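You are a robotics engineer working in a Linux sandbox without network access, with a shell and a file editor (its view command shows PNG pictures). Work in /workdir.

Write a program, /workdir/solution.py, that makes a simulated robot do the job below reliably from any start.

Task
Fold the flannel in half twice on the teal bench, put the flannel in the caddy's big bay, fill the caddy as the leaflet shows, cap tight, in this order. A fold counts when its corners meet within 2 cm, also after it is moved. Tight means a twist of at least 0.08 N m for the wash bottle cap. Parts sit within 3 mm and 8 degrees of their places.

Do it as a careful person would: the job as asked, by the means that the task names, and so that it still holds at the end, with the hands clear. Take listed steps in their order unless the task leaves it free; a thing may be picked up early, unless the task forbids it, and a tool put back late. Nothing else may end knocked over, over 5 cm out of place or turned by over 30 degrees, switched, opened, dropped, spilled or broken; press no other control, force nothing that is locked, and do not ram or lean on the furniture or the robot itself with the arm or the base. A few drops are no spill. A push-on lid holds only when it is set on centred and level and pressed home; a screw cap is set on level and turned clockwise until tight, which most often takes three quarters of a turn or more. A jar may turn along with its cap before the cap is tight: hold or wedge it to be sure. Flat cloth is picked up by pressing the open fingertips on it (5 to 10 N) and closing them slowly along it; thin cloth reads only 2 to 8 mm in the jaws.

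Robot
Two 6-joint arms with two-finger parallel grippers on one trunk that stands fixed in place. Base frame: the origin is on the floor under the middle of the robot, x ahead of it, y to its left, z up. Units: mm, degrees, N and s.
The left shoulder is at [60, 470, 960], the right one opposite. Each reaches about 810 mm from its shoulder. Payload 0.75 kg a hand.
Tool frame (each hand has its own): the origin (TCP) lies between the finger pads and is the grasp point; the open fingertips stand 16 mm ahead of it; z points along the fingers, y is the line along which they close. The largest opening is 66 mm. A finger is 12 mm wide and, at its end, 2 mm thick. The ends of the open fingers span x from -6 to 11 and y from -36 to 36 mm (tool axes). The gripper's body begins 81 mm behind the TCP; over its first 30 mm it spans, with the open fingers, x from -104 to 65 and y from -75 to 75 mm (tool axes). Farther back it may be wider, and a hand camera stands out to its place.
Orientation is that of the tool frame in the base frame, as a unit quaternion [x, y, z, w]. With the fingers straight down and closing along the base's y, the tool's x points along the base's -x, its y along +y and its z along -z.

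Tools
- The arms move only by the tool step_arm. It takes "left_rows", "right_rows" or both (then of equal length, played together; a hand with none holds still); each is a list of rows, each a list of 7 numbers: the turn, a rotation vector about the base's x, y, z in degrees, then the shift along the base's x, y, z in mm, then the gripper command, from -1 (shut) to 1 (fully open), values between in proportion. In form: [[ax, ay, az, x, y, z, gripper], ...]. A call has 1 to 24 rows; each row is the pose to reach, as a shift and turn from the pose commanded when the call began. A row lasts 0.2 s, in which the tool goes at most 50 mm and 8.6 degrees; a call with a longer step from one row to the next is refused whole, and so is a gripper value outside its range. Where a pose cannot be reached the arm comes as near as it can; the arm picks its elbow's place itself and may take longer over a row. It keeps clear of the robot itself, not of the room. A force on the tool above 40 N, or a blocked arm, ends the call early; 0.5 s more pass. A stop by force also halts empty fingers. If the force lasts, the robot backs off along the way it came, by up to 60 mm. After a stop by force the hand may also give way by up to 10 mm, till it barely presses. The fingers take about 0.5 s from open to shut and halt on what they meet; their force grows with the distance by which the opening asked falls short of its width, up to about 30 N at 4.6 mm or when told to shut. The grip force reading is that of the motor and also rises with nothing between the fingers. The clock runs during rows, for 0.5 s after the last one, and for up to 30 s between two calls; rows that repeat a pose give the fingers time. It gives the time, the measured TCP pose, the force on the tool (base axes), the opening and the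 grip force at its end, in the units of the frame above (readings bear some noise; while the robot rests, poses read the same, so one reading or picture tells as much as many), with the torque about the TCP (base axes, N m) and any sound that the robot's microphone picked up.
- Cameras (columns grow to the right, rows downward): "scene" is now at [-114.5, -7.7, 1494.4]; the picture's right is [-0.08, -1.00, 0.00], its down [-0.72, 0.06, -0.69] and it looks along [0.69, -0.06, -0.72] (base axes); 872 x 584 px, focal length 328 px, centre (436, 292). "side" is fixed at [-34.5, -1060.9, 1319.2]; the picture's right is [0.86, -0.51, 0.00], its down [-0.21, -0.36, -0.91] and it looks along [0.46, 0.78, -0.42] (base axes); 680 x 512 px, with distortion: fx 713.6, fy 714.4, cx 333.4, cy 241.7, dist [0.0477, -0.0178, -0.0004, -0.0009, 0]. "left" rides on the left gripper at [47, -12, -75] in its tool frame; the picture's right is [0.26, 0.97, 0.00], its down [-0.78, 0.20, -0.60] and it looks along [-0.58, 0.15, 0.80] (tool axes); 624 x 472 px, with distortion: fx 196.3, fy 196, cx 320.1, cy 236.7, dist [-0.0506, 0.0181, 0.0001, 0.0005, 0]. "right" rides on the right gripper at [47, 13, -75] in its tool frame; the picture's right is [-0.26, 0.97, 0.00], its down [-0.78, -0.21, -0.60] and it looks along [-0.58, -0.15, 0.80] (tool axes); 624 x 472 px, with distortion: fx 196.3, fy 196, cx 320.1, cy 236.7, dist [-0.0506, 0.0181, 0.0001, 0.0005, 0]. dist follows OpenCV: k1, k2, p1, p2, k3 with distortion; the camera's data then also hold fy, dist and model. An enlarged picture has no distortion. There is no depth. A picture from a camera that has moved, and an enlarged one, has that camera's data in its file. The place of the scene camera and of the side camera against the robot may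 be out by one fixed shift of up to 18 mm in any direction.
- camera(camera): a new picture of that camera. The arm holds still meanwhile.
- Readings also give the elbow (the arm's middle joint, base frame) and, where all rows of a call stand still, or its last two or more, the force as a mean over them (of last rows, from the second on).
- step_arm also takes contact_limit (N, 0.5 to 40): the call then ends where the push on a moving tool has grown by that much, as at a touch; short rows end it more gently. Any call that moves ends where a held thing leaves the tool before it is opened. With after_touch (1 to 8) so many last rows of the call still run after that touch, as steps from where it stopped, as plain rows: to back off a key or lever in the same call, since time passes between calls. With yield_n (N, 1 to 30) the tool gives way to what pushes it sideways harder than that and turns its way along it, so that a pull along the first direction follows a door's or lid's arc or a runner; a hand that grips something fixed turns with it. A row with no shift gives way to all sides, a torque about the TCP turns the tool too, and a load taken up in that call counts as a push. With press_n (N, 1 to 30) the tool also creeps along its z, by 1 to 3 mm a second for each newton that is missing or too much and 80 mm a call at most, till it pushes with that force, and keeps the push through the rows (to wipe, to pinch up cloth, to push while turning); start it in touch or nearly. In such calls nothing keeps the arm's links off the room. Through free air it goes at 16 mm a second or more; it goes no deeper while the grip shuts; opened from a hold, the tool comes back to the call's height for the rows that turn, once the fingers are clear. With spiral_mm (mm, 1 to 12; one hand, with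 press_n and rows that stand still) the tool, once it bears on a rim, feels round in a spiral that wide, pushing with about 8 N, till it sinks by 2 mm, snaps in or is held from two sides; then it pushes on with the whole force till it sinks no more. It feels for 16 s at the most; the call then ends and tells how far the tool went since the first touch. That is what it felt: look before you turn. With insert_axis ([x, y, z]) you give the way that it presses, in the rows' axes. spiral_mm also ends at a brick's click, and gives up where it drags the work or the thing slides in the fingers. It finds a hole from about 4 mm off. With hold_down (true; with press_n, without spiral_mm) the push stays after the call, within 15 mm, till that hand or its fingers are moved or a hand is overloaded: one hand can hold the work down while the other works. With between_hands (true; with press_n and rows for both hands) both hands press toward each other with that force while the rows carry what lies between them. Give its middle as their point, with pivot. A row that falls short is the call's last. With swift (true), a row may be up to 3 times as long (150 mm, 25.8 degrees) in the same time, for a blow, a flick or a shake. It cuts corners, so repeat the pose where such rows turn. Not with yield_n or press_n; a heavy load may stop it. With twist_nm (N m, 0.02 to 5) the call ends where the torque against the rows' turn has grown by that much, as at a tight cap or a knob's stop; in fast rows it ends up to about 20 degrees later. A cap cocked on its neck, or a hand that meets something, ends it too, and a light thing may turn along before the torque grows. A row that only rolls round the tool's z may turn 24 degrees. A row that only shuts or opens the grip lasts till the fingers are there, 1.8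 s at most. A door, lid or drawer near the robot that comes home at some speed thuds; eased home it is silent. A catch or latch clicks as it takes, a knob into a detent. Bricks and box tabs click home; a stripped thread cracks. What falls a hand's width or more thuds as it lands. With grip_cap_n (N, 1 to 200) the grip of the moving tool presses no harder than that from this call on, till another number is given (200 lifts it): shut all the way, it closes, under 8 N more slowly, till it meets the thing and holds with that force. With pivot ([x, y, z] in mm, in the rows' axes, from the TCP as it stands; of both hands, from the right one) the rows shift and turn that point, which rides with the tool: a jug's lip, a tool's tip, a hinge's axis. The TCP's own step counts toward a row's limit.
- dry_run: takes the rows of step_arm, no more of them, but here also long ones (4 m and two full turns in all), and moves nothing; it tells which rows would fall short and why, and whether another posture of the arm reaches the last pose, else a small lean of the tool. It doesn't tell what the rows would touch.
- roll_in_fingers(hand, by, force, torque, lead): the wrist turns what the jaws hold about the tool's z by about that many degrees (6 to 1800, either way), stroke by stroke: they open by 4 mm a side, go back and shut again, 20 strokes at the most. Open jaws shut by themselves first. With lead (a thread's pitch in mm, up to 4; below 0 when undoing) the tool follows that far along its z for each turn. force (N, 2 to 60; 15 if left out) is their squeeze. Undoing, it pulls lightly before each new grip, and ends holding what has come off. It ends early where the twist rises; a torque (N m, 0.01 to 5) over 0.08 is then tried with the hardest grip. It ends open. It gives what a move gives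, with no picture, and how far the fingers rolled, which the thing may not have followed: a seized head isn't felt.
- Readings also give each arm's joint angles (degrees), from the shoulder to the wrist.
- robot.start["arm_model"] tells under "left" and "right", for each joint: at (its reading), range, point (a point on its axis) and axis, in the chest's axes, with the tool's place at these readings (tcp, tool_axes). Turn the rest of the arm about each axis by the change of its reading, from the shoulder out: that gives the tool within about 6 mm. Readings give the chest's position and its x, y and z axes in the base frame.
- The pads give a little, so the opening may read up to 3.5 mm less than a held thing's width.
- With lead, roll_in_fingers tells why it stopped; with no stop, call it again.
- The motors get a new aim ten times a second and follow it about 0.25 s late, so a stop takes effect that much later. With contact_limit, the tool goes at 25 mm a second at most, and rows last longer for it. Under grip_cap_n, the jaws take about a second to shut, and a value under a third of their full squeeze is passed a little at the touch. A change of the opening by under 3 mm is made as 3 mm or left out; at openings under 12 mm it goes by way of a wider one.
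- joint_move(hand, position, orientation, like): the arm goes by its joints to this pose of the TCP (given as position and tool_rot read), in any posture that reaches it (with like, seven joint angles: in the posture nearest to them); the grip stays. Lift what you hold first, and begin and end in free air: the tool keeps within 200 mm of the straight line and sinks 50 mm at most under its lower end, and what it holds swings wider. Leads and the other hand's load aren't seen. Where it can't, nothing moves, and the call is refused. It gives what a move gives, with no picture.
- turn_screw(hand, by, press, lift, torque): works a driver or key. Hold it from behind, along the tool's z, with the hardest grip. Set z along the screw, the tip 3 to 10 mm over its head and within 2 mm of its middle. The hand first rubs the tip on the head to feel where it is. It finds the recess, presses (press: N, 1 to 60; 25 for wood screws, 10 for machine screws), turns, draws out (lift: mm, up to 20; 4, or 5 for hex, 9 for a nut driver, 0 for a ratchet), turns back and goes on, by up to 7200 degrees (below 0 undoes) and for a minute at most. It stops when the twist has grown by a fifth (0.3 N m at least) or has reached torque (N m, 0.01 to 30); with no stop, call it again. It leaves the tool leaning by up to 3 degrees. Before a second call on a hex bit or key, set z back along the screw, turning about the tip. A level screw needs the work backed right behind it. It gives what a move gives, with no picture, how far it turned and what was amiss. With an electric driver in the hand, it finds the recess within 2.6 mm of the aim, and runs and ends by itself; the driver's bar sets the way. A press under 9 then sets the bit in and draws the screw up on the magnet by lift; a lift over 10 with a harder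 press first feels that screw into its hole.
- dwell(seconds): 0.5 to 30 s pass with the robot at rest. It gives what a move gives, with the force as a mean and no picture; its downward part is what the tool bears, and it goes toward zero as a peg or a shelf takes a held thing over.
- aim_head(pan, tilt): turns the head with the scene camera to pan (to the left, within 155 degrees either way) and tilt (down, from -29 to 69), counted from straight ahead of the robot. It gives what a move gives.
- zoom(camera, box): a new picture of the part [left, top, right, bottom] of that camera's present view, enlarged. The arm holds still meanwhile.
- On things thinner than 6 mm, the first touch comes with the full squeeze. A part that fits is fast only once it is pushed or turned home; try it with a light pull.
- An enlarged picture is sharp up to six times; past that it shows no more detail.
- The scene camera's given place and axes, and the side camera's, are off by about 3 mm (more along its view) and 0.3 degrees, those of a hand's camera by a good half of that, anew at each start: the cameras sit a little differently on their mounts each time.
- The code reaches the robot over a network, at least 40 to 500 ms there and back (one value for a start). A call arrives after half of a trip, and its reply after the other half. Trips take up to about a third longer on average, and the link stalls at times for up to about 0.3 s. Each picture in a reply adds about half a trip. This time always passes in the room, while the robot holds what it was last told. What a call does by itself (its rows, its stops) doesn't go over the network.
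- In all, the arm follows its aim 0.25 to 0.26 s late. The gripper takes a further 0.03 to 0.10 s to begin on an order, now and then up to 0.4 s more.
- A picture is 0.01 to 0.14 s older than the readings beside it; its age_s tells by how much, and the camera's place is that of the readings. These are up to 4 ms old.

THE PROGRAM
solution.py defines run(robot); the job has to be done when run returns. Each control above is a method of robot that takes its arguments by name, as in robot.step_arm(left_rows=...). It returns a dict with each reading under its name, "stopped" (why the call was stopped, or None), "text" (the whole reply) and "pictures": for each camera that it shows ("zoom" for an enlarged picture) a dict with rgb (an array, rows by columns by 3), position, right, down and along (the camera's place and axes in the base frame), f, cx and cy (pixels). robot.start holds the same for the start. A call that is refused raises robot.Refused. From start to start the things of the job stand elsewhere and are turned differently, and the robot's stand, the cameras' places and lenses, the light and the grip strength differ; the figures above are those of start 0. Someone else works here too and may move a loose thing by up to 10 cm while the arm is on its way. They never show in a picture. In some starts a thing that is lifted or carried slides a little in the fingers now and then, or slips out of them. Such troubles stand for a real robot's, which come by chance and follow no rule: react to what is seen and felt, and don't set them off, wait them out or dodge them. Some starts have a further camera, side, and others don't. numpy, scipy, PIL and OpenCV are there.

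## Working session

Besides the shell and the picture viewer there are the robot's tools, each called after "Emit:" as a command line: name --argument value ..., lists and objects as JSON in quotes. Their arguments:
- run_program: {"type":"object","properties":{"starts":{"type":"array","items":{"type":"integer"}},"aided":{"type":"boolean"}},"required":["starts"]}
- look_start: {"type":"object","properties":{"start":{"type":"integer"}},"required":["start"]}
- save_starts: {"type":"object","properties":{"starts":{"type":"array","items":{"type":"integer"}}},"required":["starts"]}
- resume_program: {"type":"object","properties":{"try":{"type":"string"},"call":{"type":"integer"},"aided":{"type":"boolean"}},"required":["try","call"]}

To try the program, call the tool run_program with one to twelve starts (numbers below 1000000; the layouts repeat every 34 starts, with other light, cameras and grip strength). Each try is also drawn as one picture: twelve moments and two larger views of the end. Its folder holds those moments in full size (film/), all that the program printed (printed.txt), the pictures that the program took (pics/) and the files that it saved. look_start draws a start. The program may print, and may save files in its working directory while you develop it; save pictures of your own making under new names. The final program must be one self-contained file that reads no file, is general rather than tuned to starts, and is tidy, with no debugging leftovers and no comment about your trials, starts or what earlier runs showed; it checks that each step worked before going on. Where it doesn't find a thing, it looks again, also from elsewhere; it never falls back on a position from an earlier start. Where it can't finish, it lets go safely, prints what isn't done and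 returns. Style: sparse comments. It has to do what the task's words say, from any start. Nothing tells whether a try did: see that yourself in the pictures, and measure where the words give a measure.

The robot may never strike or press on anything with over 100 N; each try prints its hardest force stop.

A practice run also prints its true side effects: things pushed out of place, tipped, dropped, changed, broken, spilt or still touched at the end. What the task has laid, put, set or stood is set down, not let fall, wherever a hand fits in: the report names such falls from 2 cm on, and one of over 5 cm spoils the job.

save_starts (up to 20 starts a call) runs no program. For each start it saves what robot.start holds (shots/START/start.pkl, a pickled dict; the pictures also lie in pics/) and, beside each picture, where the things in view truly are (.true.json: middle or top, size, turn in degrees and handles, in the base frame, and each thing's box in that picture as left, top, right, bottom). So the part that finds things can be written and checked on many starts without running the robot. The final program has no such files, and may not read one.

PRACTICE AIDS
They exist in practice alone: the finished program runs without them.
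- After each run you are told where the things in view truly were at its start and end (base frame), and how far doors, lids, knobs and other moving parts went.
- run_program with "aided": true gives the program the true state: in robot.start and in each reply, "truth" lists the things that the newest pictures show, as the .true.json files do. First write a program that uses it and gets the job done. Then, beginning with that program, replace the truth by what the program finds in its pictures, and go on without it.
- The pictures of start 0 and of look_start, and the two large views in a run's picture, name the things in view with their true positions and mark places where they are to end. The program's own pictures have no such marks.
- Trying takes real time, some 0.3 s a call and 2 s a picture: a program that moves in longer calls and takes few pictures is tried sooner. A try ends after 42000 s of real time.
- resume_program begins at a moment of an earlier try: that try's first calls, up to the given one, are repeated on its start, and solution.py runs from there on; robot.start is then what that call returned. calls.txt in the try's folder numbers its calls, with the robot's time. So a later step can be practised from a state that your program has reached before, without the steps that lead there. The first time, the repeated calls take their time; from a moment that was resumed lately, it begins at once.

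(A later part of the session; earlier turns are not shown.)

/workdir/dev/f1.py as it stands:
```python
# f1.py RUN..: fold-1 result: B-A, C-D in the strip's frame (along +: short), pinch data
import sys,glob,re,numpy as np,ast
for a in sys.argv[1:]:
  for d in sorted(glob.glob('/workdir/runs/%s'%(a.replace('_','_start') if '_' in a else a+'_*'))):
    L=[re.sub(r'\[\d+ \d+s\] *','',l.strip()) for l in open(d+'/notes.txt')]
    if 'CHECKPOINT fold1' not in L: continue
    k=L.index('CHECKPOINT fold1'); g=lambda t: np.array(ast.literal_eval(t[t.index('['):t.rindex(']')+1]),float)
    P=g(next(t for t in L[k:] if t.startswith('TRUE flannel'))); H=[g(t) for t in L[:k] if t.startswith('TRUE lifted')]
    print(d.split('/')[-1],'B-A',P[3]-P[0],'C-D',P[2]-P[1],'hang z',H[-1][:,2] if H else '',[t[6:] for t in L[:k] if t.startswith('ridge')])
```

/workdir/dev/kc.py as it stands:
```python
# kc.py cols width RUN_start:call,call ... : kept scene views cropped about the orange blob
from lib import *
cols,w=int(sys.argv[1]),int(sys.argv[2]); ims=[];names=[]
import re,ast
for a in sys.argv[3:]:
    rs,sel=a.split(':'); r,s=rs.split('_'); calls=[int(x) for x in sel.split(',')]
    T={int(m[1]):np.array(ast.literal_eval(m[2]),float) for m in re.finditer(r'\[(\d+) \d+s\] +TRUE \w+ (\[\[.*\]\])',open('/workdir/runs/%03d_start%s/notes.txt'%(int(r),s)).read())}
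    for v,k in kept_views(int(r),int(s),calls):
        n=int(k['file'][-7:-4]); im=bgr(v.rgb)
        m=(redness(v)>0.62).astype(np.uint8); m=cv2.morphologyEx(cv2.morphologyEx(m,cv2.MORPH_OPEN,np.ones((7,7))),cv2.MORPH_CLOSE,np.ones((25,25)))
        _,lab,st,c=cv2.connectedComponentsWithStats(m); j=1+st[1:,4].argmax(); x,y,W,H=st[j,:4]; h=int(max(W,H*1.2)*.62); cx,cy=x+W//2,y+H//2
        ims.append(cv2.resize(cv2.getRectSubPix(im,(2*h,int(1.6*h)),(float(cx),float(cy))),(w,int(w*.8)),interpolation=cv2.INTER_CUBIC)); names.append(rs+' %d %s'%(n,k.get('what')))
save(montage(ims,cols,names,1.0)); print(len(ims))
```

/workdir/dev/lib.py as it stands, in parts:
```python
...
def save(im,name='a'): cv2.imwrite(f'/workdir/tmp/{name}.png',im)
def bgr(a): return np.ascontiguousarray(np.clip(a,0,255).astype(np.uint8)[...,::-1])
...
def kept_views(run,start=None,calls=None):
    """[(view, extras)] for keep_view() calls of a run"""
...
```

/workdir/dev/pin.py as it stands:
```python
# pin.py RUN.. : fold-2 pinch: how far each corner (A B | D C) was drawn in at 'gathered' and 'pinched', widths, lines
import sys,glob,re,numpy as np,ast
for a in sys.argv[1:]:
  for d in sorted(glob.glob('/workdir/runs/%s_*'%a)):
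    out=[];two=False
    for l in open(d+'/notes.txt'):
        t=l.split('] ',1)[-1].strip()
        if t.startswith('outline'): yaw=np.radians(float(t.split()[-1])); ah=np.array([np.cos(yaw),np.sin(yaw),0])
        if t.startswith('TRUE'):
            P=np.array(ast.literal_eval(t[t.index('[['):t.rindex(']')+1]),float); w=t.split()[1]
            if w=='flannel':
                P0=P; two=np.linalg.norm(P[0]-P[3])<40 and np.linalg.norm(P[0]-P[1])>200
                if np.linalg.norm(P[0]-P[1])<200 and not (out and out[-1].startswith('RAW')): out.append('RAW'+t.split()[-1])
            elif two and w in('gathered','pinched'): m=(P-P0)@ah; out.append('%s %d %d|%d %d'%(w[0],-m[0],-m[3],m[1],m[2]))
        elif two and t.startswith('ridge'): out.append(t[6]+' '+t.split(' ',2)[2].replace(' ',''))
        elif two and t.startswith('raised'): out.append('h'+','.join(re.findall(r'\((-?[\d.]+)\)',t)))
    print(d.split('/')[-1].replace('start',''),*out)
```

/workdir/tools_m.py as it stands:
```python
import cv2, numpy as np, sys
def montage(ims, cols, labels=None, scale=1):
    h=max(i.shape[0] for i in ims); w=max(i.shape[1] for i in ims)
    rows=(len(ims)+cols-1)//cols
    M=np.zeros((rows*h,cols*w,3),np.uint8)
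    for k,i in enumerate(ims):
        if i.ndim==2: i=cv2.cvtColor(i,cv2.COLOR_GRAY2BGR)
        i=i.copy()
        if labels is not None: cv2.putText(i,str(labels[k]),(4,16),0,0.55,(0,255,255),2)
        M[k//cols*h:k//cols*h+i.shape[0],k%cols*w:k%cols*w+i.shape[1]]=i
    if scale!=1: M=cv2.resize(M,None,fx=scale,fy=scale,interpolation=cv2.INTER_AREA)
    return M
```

View /workdir/tmp/a.png

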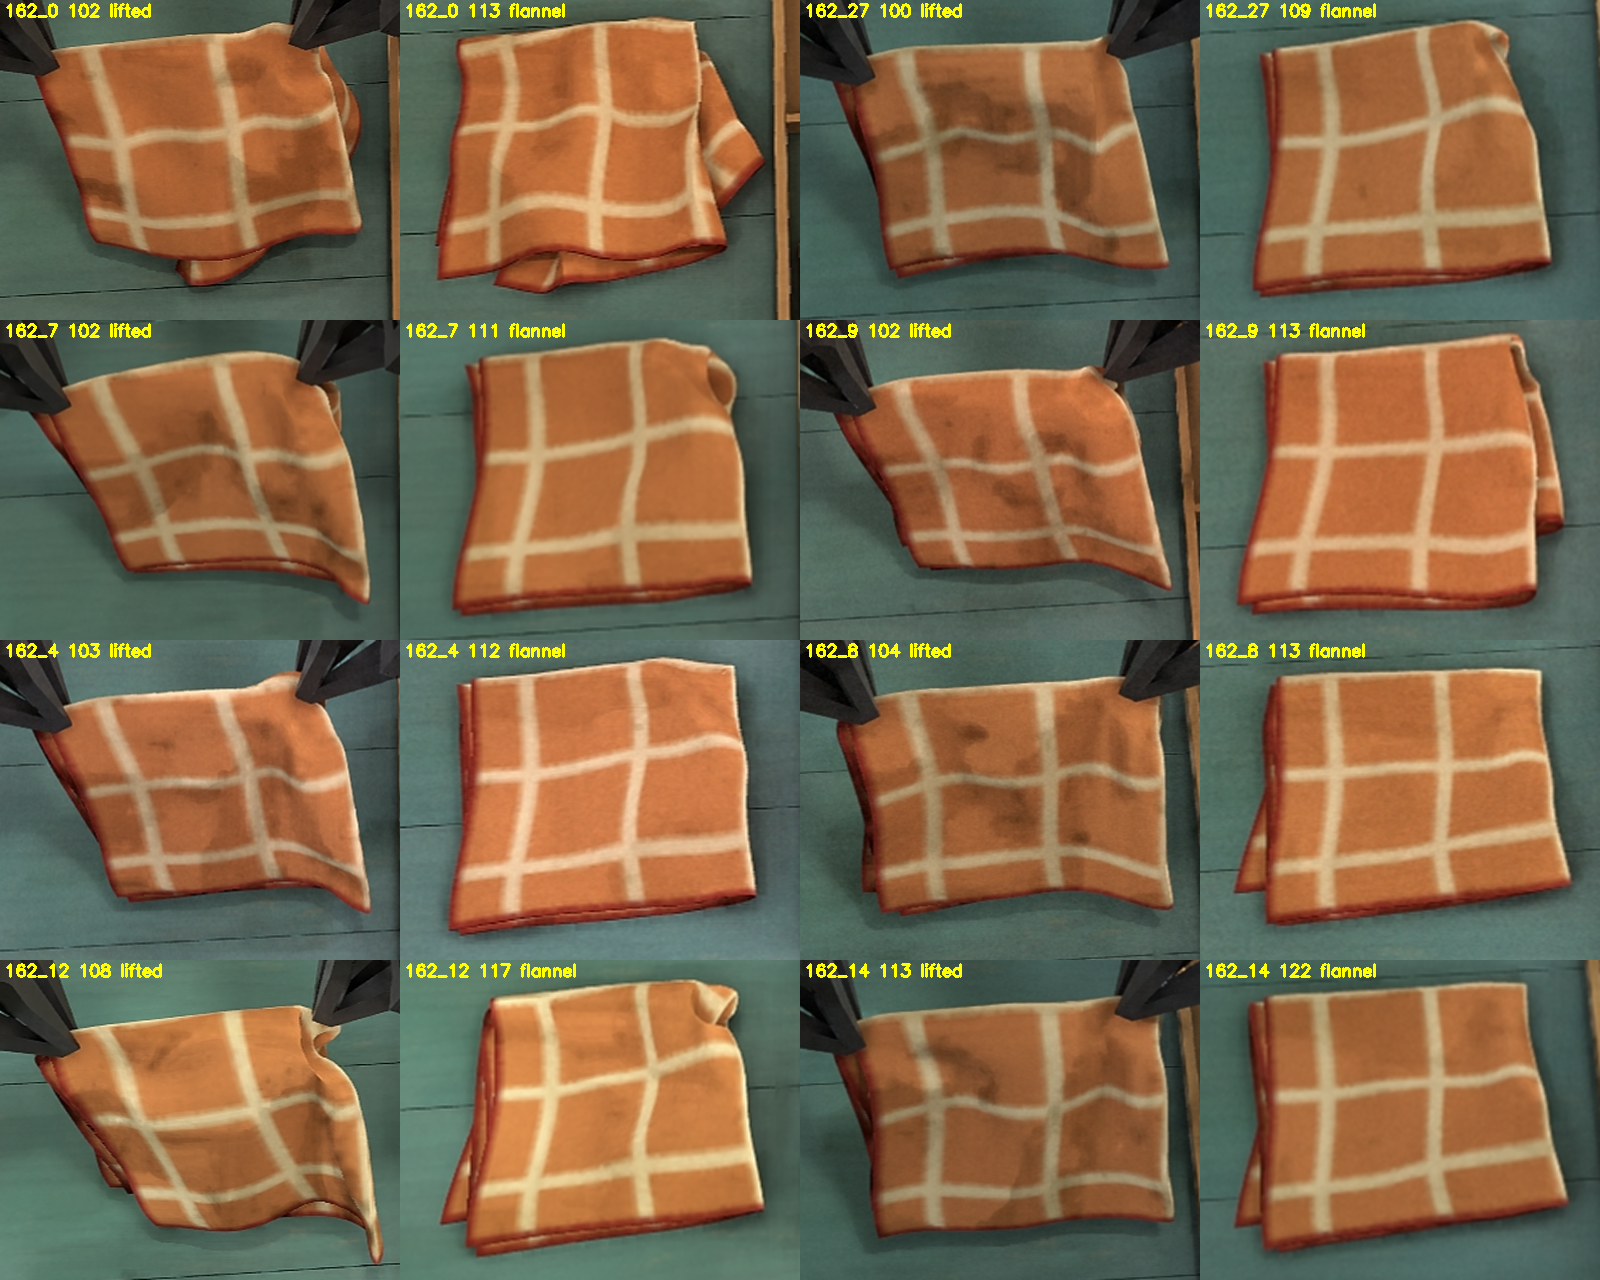

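```bash
cd /workdir && ls runs/123_start5 | head -20; for r in 121 122 123 127 128 133 134 137 144 146 156; do d=$(ls -d runs/${r}_* | head -1); echo -n "$r: "; grep -hE "^INSETS|^PINCHES|spots = \[\(0, y|^RAISE" $d/*.py 2>/dev/null | tr '\n' ' ' | cut -c1-260; echo; done; cd dev; python3 pin.py 123 144 146 | cut -c1-200
```

```text
calls.txt
ck_cal.pkl
ck_fold1.pkl
ck_fold2.pkl
ck_hung1.pkl
ck_hung2.pkl
ck_placed1.pkl
ck_placed2.pkl
film.png
log.pkl
notes.txt
printed.txt
solution.py
view_033.pkl
view_045.pkl
view_049.pkl
view_050.pkl
view_056.pkl
view_057.pkl
view_058.pkl
121: PINCHES = {1: (38, 6, 1.1), 2: (42, 22, 1.1)} PINCHES[2] = (50, 18, 0.5) 

122: PINCHES = {1: (38, 6, 1.1), 2: (42, 22, 1.1)} 

123: PINCHES = {1: (38, 6, 0), 2: (50, 18, 21)} 

127: PINCHES = {1: (38, 6, 0), 2: (50, 18, 21)} 

128: PINCHES = {1: (38, 6, 0), 2: (50, 18, 21)} INSETS = {1: (26, 26), 2: (13, 12)} 

133: PINCHES = {1: (38, 6, 0), 2: (50, 18, 21)} INSETS = {1: (26, 26), 2: (13, 12)} RAISE = 1 RAISE = 5 

134: PINCHES = {1: (38, 6, 0), 2: (50, 18, 21)} INSETS = {1: (26, 26), 2: (13, 12)} RAISE = 1 

137: PINCHES = {1: (38, 6, 0), 2: (50, 18, 21)} INSETS = {1: (26, 26), 2: (13, 12)} RAISE = 1 

144: PINCHES = {1: (26, 38, 6, 0), 2: (15, 50, 18, 21)}         spots = [(0, y, 1.5 * layers) for y in (across.max() - inset, across.min() + inset)] 

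146: PINCHES = {1: (38, 6, 0), 2: (50, 18, 21)}         spots = [(0, y, 1.5 * layers) for y in (across.max() - 26, across.min() + 28 / layers)] 

156: PINCHES = {1: (38, 6, 0), 2: (50, 18, 21)} INSETS = {1: (26, 28), 2: (20, 14)} RAISE = 1         spots = [(0, y, 1.5 * layers) for y in (across.max() - INSETS[layers][0], across.min() + INSETS[layers][1])] 

123_22 g 16 11|19 18 h3.0,0.2 p 10 6|24 23 l 3.60[-37.2,50.2] r 1.80[None,35.8] RAW23
123_24 g 18 17|14 15 h2.1,-0.1 p 17 14|14 15 l 6.80[-45.0,46.3] r 2.80[-47.0,None] RAW32
123_28 g 16 12|18 18 h3.2,0.0 p 15 12|20 20 l 3.10[-41.7,47.0] r 2.80[-49.0,50.2] RAW32
123_5 g 14 13|22 19 h2.6,-0.1 p 12 10|20 17 l 7.10[-42.5,49.5] r 2.20[-50.2,None] g 28 25|38 36 h2.6 p 30 28|40 38 l 6.20[-30.8,34.8] RAW21
144_1 g 12 12|17 17 h2.4,0.2 p 13 13|16 16 l 3.80[-43.5,47.3] r 1.90[-48.5,41.8] RAW19
144_13 g 11 14|12 14 h1.4,2.2 p 12 12|13 15 l 3.10[-45.5,46.5] r 2.00[-45.8,None] RAW19
144_28 g 18 17|13 14 h2.2,-0.5 p 17 16|14 16 l 3.50[-45.8,43.7] r 2.40[-44.5,48.2] RAW33
144_5 g 24 28|10 12 h2.0,0.5 p 30 30|11 12 l 9.90[-48.2,None] r 3.70[-48.0,44.5] RAW102
146_1 g 14 13|17 17 h4.3,1.0 p 11 12|18 18 l 3.20[-41.3,48.8] r 3.00[-46.3,46.5] RAW25
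146_13 g 12 10|19 20 h4.9,4.7 p 11 7|20 21 l 2.70[-39.2,50.5] r 3.50[-46.3,48.5] RAW34
146_14 g 19 17|13 13 h2.7,0.3 p 19 16|10 10 l 4.40[-48.7,43.5] r 3.70[-48.7,43.7] RAW27
146_28 g 20 17|16 17 h3.9,-0.4 p 33 16|16 11 l 2.80[-45.0,33.7] r 2.10[-49.7,42.2] RAW34
146_3 g 18 17|17 16 h2.0,1.3 p 20 17|17 15 l 2.90[-44.0,45.0] r 2.20[-50.5,40.5] RAW42
146_5 g 20 18|14 14 h8.5,1.7 p 13 12|15 15 l 4.00[-44.8,49.5] r 2.80[-46.0,46.0] RAW23
```

```bash
cd /workdir && grep -n -A8 "def pinch_middle" runs/123_start5/solution.py | cut -c1-200; cd dev; cat > sel2.sh <<'E'
# sel2.sh what RUN_start... -> RUN_start:call of the first view of this kind after placed2
w=$1; shift
for a in "$@"; do r=${a%_*}; s=${a#*_}; echo -n "$a:"; awk -v w="TRUE ($w)" '/CHECKPOINT placed2/{f=1} f&&$0~w{printf "%s ", substr($1,2); exit}' ../runs/${r}_start$s/notes.txt; done
E
chmod +x sel2.sh; python3 kc.py 6 270 $(./sel2.sh 'flannel|packet' 123_22 123_24 123_28 123_5 144_1 144_13 144_28 146_1 146_13 146_14 146_28 146_3 146_5 156_1 156_13 156_2 156_28 156_3 156_5); ls ../runs/162_start7/view_09*
```

```text
1826:    def pinch_middle(self, outline, layers):
1827-        """Pinches up a ridge across the flannel's middle, with all its layers. Returns the two points that are held,
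1828-        or None if the flannel is no longer where the outline has it."""
1829-        yaw, ahead, missing = outline.yaw, toward(outline.yaw), self.hands
1830-        local = apply(inv(outline.T), outline.points)
1831-        across = local[np.abs(local[:, 0]) < 22, 1]
1832-        points = dict(zip(self.hands, apply(outline.T, [(0, y, 1.5 * layers) for y in (across.max() - 26, across.min() + 26)])))
1833-
1834-        width, force, ridge = PINCHES[layers]
19
../runs/162_start7/view_095.pkl
../runs/162_start7/view_098.pkl
../runs/162_start7/view_099.pkl
```

View /workdir/tmp/a.png

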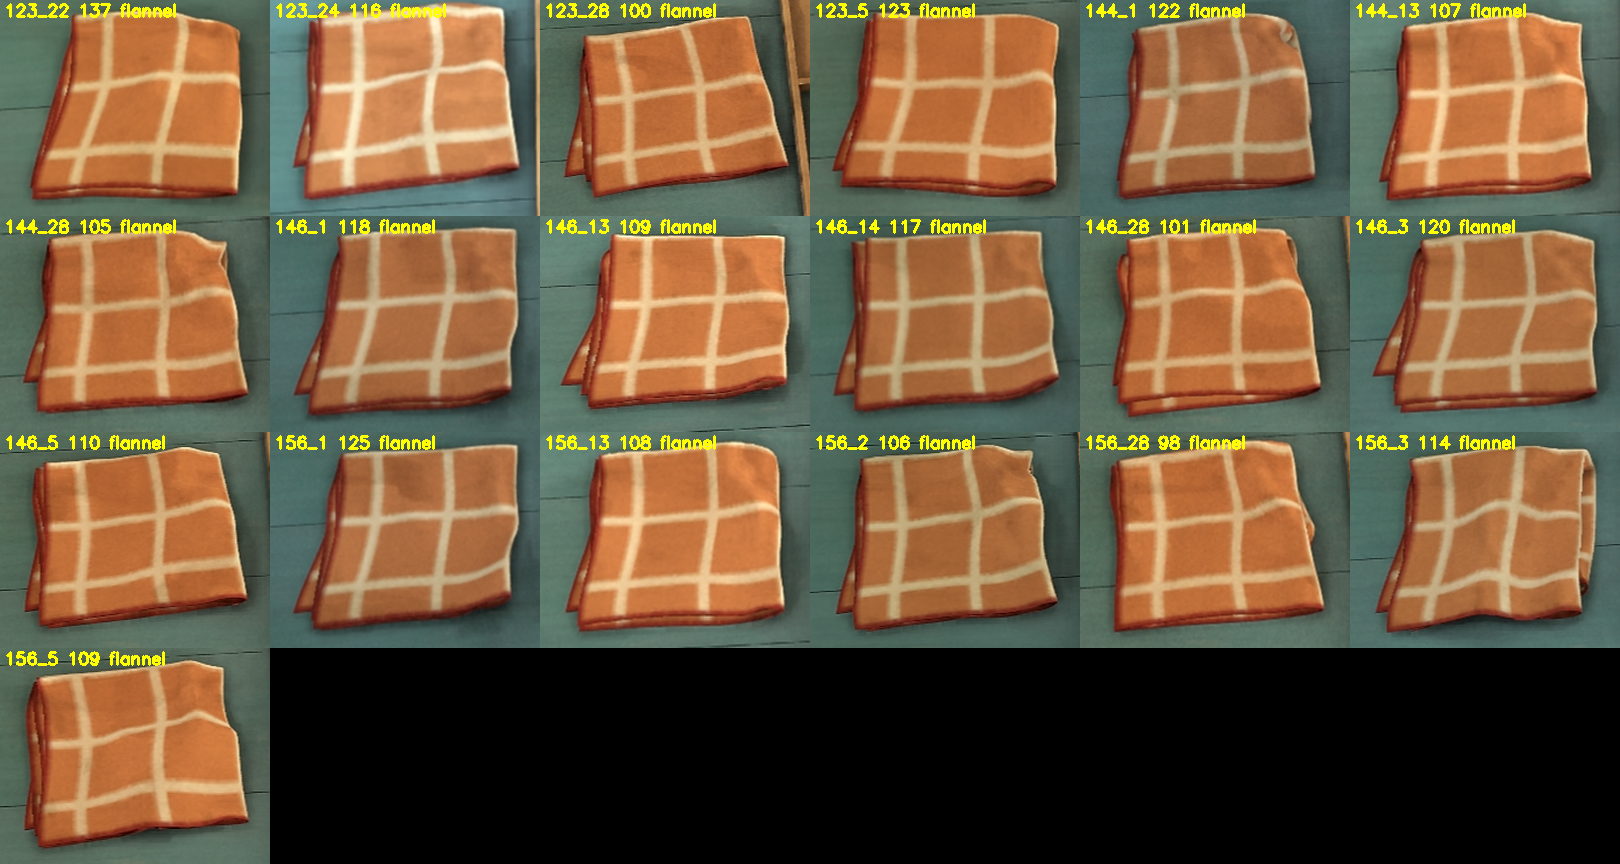

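```bash
cd /workdir/dev && cat > rv.py <<'E'
# rv.py cols w RUN_start.. : the left hand's view of the fold-2 ridge
from lib import *
import re
cols,w=int(sys.argv[1]),int(sys.argv[2]); ims=[];names=[]
for a in sys.argv[3:]:
    r,s=a.split('_'); t=open('/workdir/runs/%03d_start%s/notes.txt'%(int(r),s)).read(); t=t[t.index('placed2'):]
    n,wd=re.findall(r'\[(\d+) \d+s\] +ridge left ([\d.]+)',t)[-1]
    for v,k in kept_views(int(r),int(s),[int(n)]):
        im=bgr(v.rgb); H,W=im.shape[:2]; im=im[int(H*.1):int(H*.8),int(W*.2):int(W*.8)]; ims.append(cv2.resize(im,(w,int(w*.8)),interpolation=cv2.INTER_AREA)); names.append(a+' '+wd)
save(montage(ims,cols,names,1.0)); print(len(ims))
E
python3 rv.py 4 400 162_0 144_5 162_27 162_9 162_7 162_4 162_8 162_12 162_14 123_24 123_28 146_28
```

```text
13
```

View /workdir/tmp/a.png

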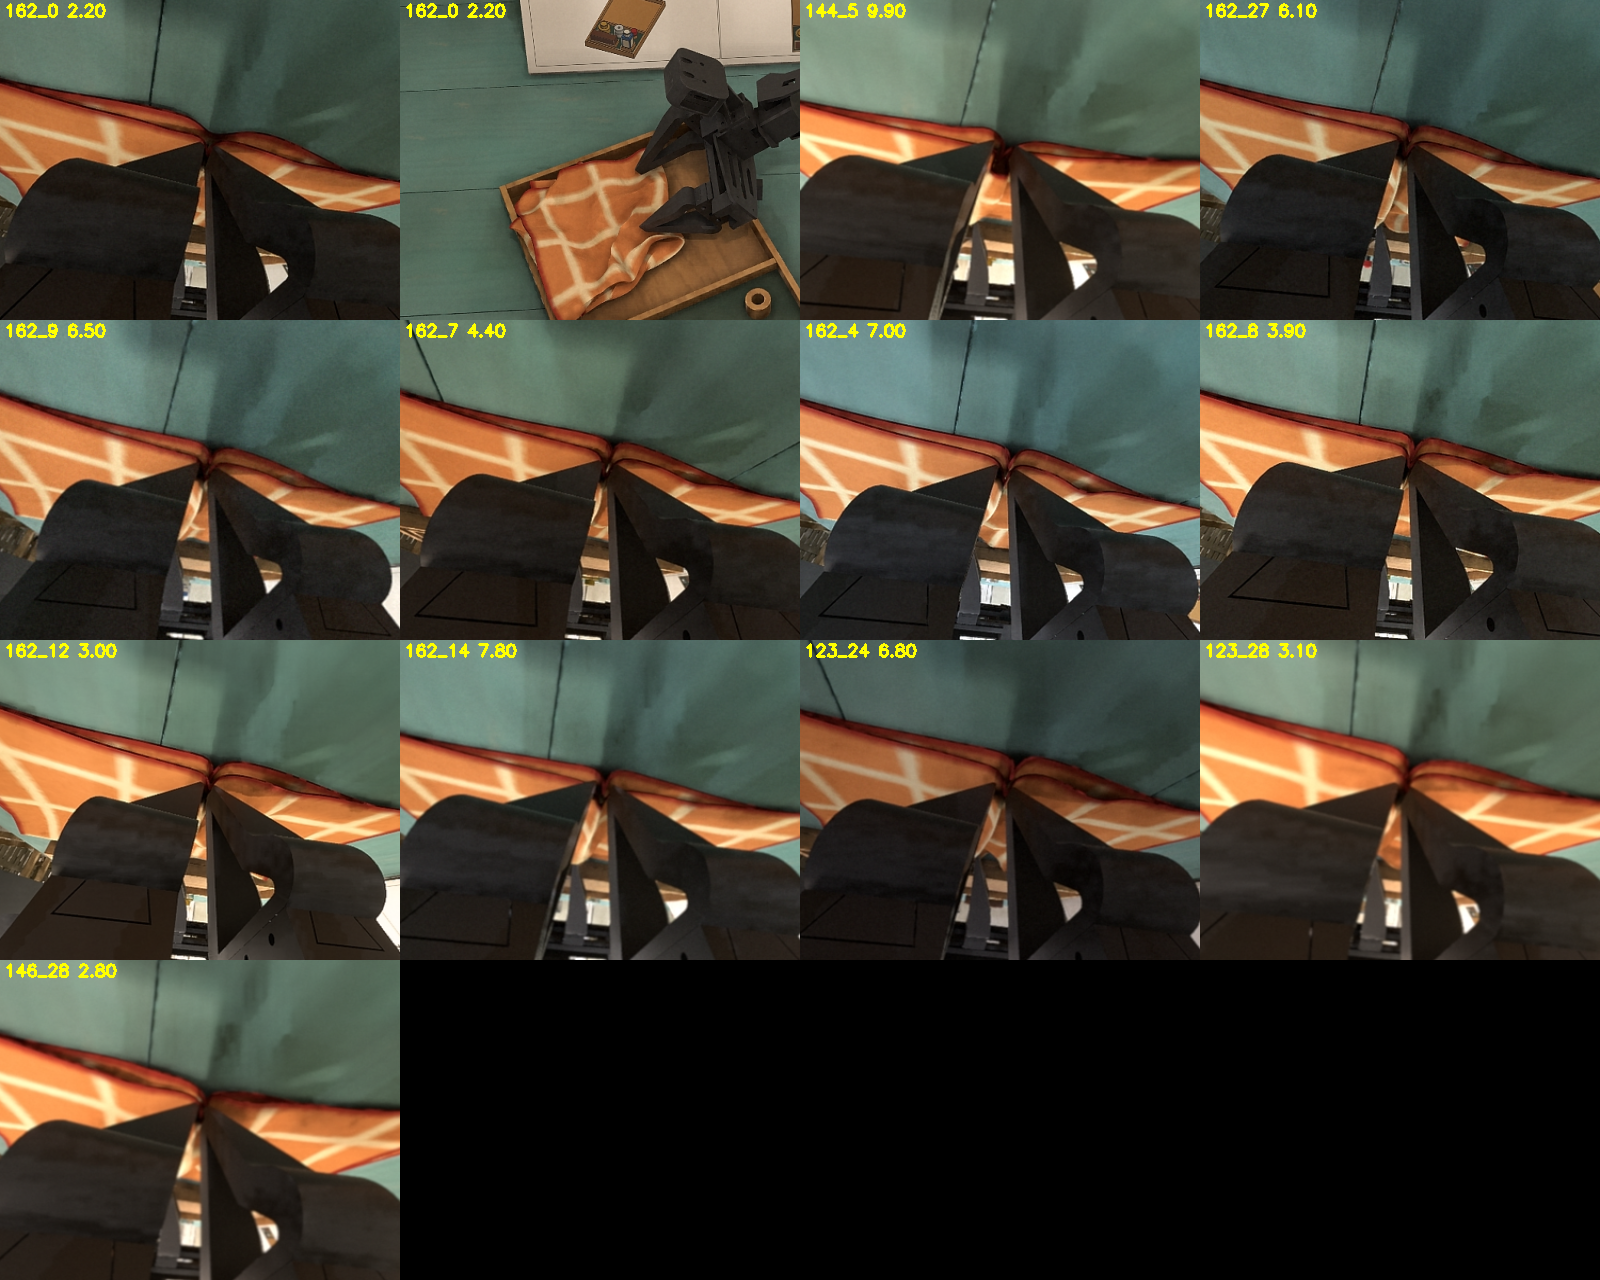

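```bash
cd /workdir
cat src/f_flannel.py; cd dev; ./nt.sh 162_27 'press|tips|slid' | awk '$1>330' | cut -c1-200 | head -40
```

```text
# ---------------------------------------------------------------- seeing the flannel

HALF = 151.5
SQUARE = np.array([[-1, 1, 0], [-1, -1, 0], [1, -1, 0], [1, 1, 0]], float)


def redness(view):
    way, strength, _ = tones(view)
    return strength * np.cos(way * DEG)


def flannel_points(view, low, high, height, least=0.45, step=1.0):
    """The points of the bench's plan that the flannel covers within these bounds."""
    plan = Plan(low, high, step)
    red, valid = plan.warp(view, BENCH + height, redness(view))
    labels, count = ndimage.label(closed(ndimage.binary_opening((red > least) & valid), 7 / step))
    sizes = np.bincount(labels.ravel())[1:]
    points = plan.xy[labels == sizes.argmax() + 1] if count else np.zeros((0, 2))
    return np.c_[points, np.full(len(points), BENCH)]


class Outline:
    """The flannel's outline: its pose, half sizes, and corners from near left round by near right."""

    def __init__(self, points):
        middle, size, turn = cv2.minAreaRect(points[:, :2].astype(np.float32))
        local = apply(inv(flat_pose(*middle, wrap(turn, 90))), points)
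        self.points, self.half = points, np.ptp(local, axis=0) / 2
        self.corners = points[(local @ SQUARE.T).argmax(0)]

    @property
    def yaw(self):
        near_left, near_right, far_right, far_left = self.corners
        return heading(far_left + far_right - near_left - near_right + np.cross(near_left + far_left - near_right - far_right, UP))

    @property
    def T(self):
        return flat_pose(*self.corners.mean(0)[:2], self.yaw)

    def measures(self, short, long, within):
        return np.abs(2 * np.sort(self.half[:2]) - (short, long)).max() < within

    def folded_corner(self, turn=0):
        """For the packet, turned so far from having its loose corners at the far left: a frame where its creases meet,
        with x toward the open side and y toward the loose ends."""
        T = self.T @ flat_pose(0, 0, turn, 0)
        x, y, _ = apply(inv(T), self.points).T
        return T @ pose((x[np.abs(y - 38) < 6].min(), y[np.abs(x - 45) < 10].min(), 0))

    def reddest_sides(self, red):
        """Along each of its two axes: on which side, 1 or -1, the points' redness shows a hem."""
        def hem(out, along):
            return np.median([red[(np.abs(along - at) < 3) & (out > 40)].max(initial=0) for at in range(-45, 46, 9)])

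        x, y, _ = apply(inv(self.T), self.points).T
        return np.sign([hem(x, y) - hem(-x, y), hem(y, x) - hem(-y, x)])

    def complete(self):
        """Makes up, from the other three, a corner of the open flannel whose tip is hidden."""
        excess = self.corners.T @ (1, -1, 1, -1)
        for k in (0, 2):
            if excess @ unit(self.corners[k - 2] - self.corners[k]) > 3:
                self.corners[k] -= excess


def line_near(view, guess, ahead, within):
    """Where a cream line that runs square to ahead passes near guess; None if none shows."""
    steps = np.arange(-within - 8, within + 8.1, 0.5)
    pixels = view.project(guess + steps[:, None, None] * ahead + np.arange(-12, 13)[:, None] * np.cross(UP, ahead))
    red = np.ma.masked_array(view.pick(redness(view), pixels), ~view.sees(pixels, 1))
    profile = np.ma.median(np.ma.masked_less(red, 0.1), 1)
    dips = ndimage.gaussian_filter1d((np.ma.median(profile) - profile).filled(0), 4) * (np.abs(steps) <= within)
    near = (dips > dips.max() / 2) & (np.abs(steps - steps[dips.argmax()]) < 8)
    return guess + ahead * steps[near].mean() if dips.max() > 0.12 else None
333 caddy 0.86 201 [-0.11 0.07 0.53 0.07 -0.09 -0.01]
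333 closely stylus brush 1.00 0.94 99 [-0.54 -0.75 1.38 0.01 -0.02 0. ]
333 SEATED stylus brush 1.03
333 CHECKPOINT part4
333 pick velvet brush 9.42 tilt 0.00 facing 4.84 22 34 False 20 0
335 closely velvet brush 0.97 0.80 202 [ 2.32 -1.53 -3.29 0.03 -0.07 0.67]
337 closely velvet brush 0.97 0.81 216 [-0.13 -0.05 -0.5 0.02 -0.27 -0.09]
338 settle [-0.27 -0.16 -0.01] [-0.19 -0.02 -0.22]
340 gripped 33.30 18.30 [ 0.28 -0.21 0.01]
342 STOP stopped in row 20 right hand: the held thing left the tool; the commanded pose is now the measured one
342 STOPPED stopped in row 20 right hand: the held thing left the tool; the commanded pose is now the measured one
344 set down velvet brush [ 442.43 -331.64 740. ]
346 in hand velvet brush 0.00 0.00 0 [ 0. -0. 0. 0. 0. -0.]
346 in hand velvet brush 0.00 0.00 0 [ 0. -0. 0. 0. 0. -0.]
346 STOPPED the fingers hold nothing
350 stock bottle 0.61 0.58 126 [ 446.73 -458.8 739.35] [0.01 0.01 1. ]
350 stock stand 0.84 0.95 71 [ 591.69 -286.96 739.84] [-0.01 -0. 1. ]
352 stock bottle 0.67 0.79 129 [ 446.83 -458.59 740.08] [-0. 0. 1.]
352 stock stand 0.92 0.98 117 [ 591.44 -286.74 739.86] [0. 0. 1.]
352 stock cap 0.91 0.93 65 [ 317.44 -331.46 739.92] [ 0. -0. 1.]
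354 stock stand 0.92 0.92 104 [ 591.83 -287.33 739.46] [0. 0. 1.]
358 stock bottle 0.69 0.59 80 [ 446.44 -459.12 739.82] [-0.01 0.01 1. ]
362 stock stand 0.89 0.98 132 [ 592.16 -286.87 739.68] [ 0.01 -0.01 1. ]
362 TROUBLE Traceback most recent call last:
<run_path>.Trouble: the velvet brush was not found
364 stock bottle 0.66 0.81 133 [ 446.55 -458.44 740.14] [0.01 0. 1. ]
364 stock stand 0.95 0.97 115 [ 591.47 -286.73 739.85] [0. 0. 1.]
364 stock cap 0.92 0.91 64 [ 317.45 -331.48 739.92] [ 0.01 -0. 1. ]
366 stock stand 0.92 0.94 104 [ 592.04 -287.41 739.37] [-0. -0. 1.]
370 stock bottle 0.64 0.64 85 [ 446.88 -459.17 739.43] [-0. 0. 1.]
374 stock stand 0.92 0.96 129 [ 592.14 -286.77 739.67] [ 0.01 -0.01 1. ]
376 stock bottle 0.68 0.75 123 [ 446.85 -458.57 740.1 ] [-0. 0. 1.]
376 stock stand 0.92 0.97 116 [ 591.46 -286.75 739.86] [-0. 0. 1.]
376 stock cap 0.91 0.93 65 [ 317.45 -331.48 739.92] [ 0. -0. 1.]
378 stock stand 0.93 0.97 105 [ 592.11 -287.42 739.35] [-0. 0. 1.]
382 stock bottle 0.71 0.77 102 [ 446.72 -458.94 739.76] [-0. 0. 1.]
386 stock stand 0.89 0.94 129 [ 592.37 -286.86 739.75] [ 0.01 -0.01 1. ]
386 TROUBLE Traceback most recent call last:
<run_path>.Trouble: the velvet brush was not found
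388 stock bottle 0.69 0.77 126 [ 446.81 -458.58 740.11] [-0. 0. 1.]
```

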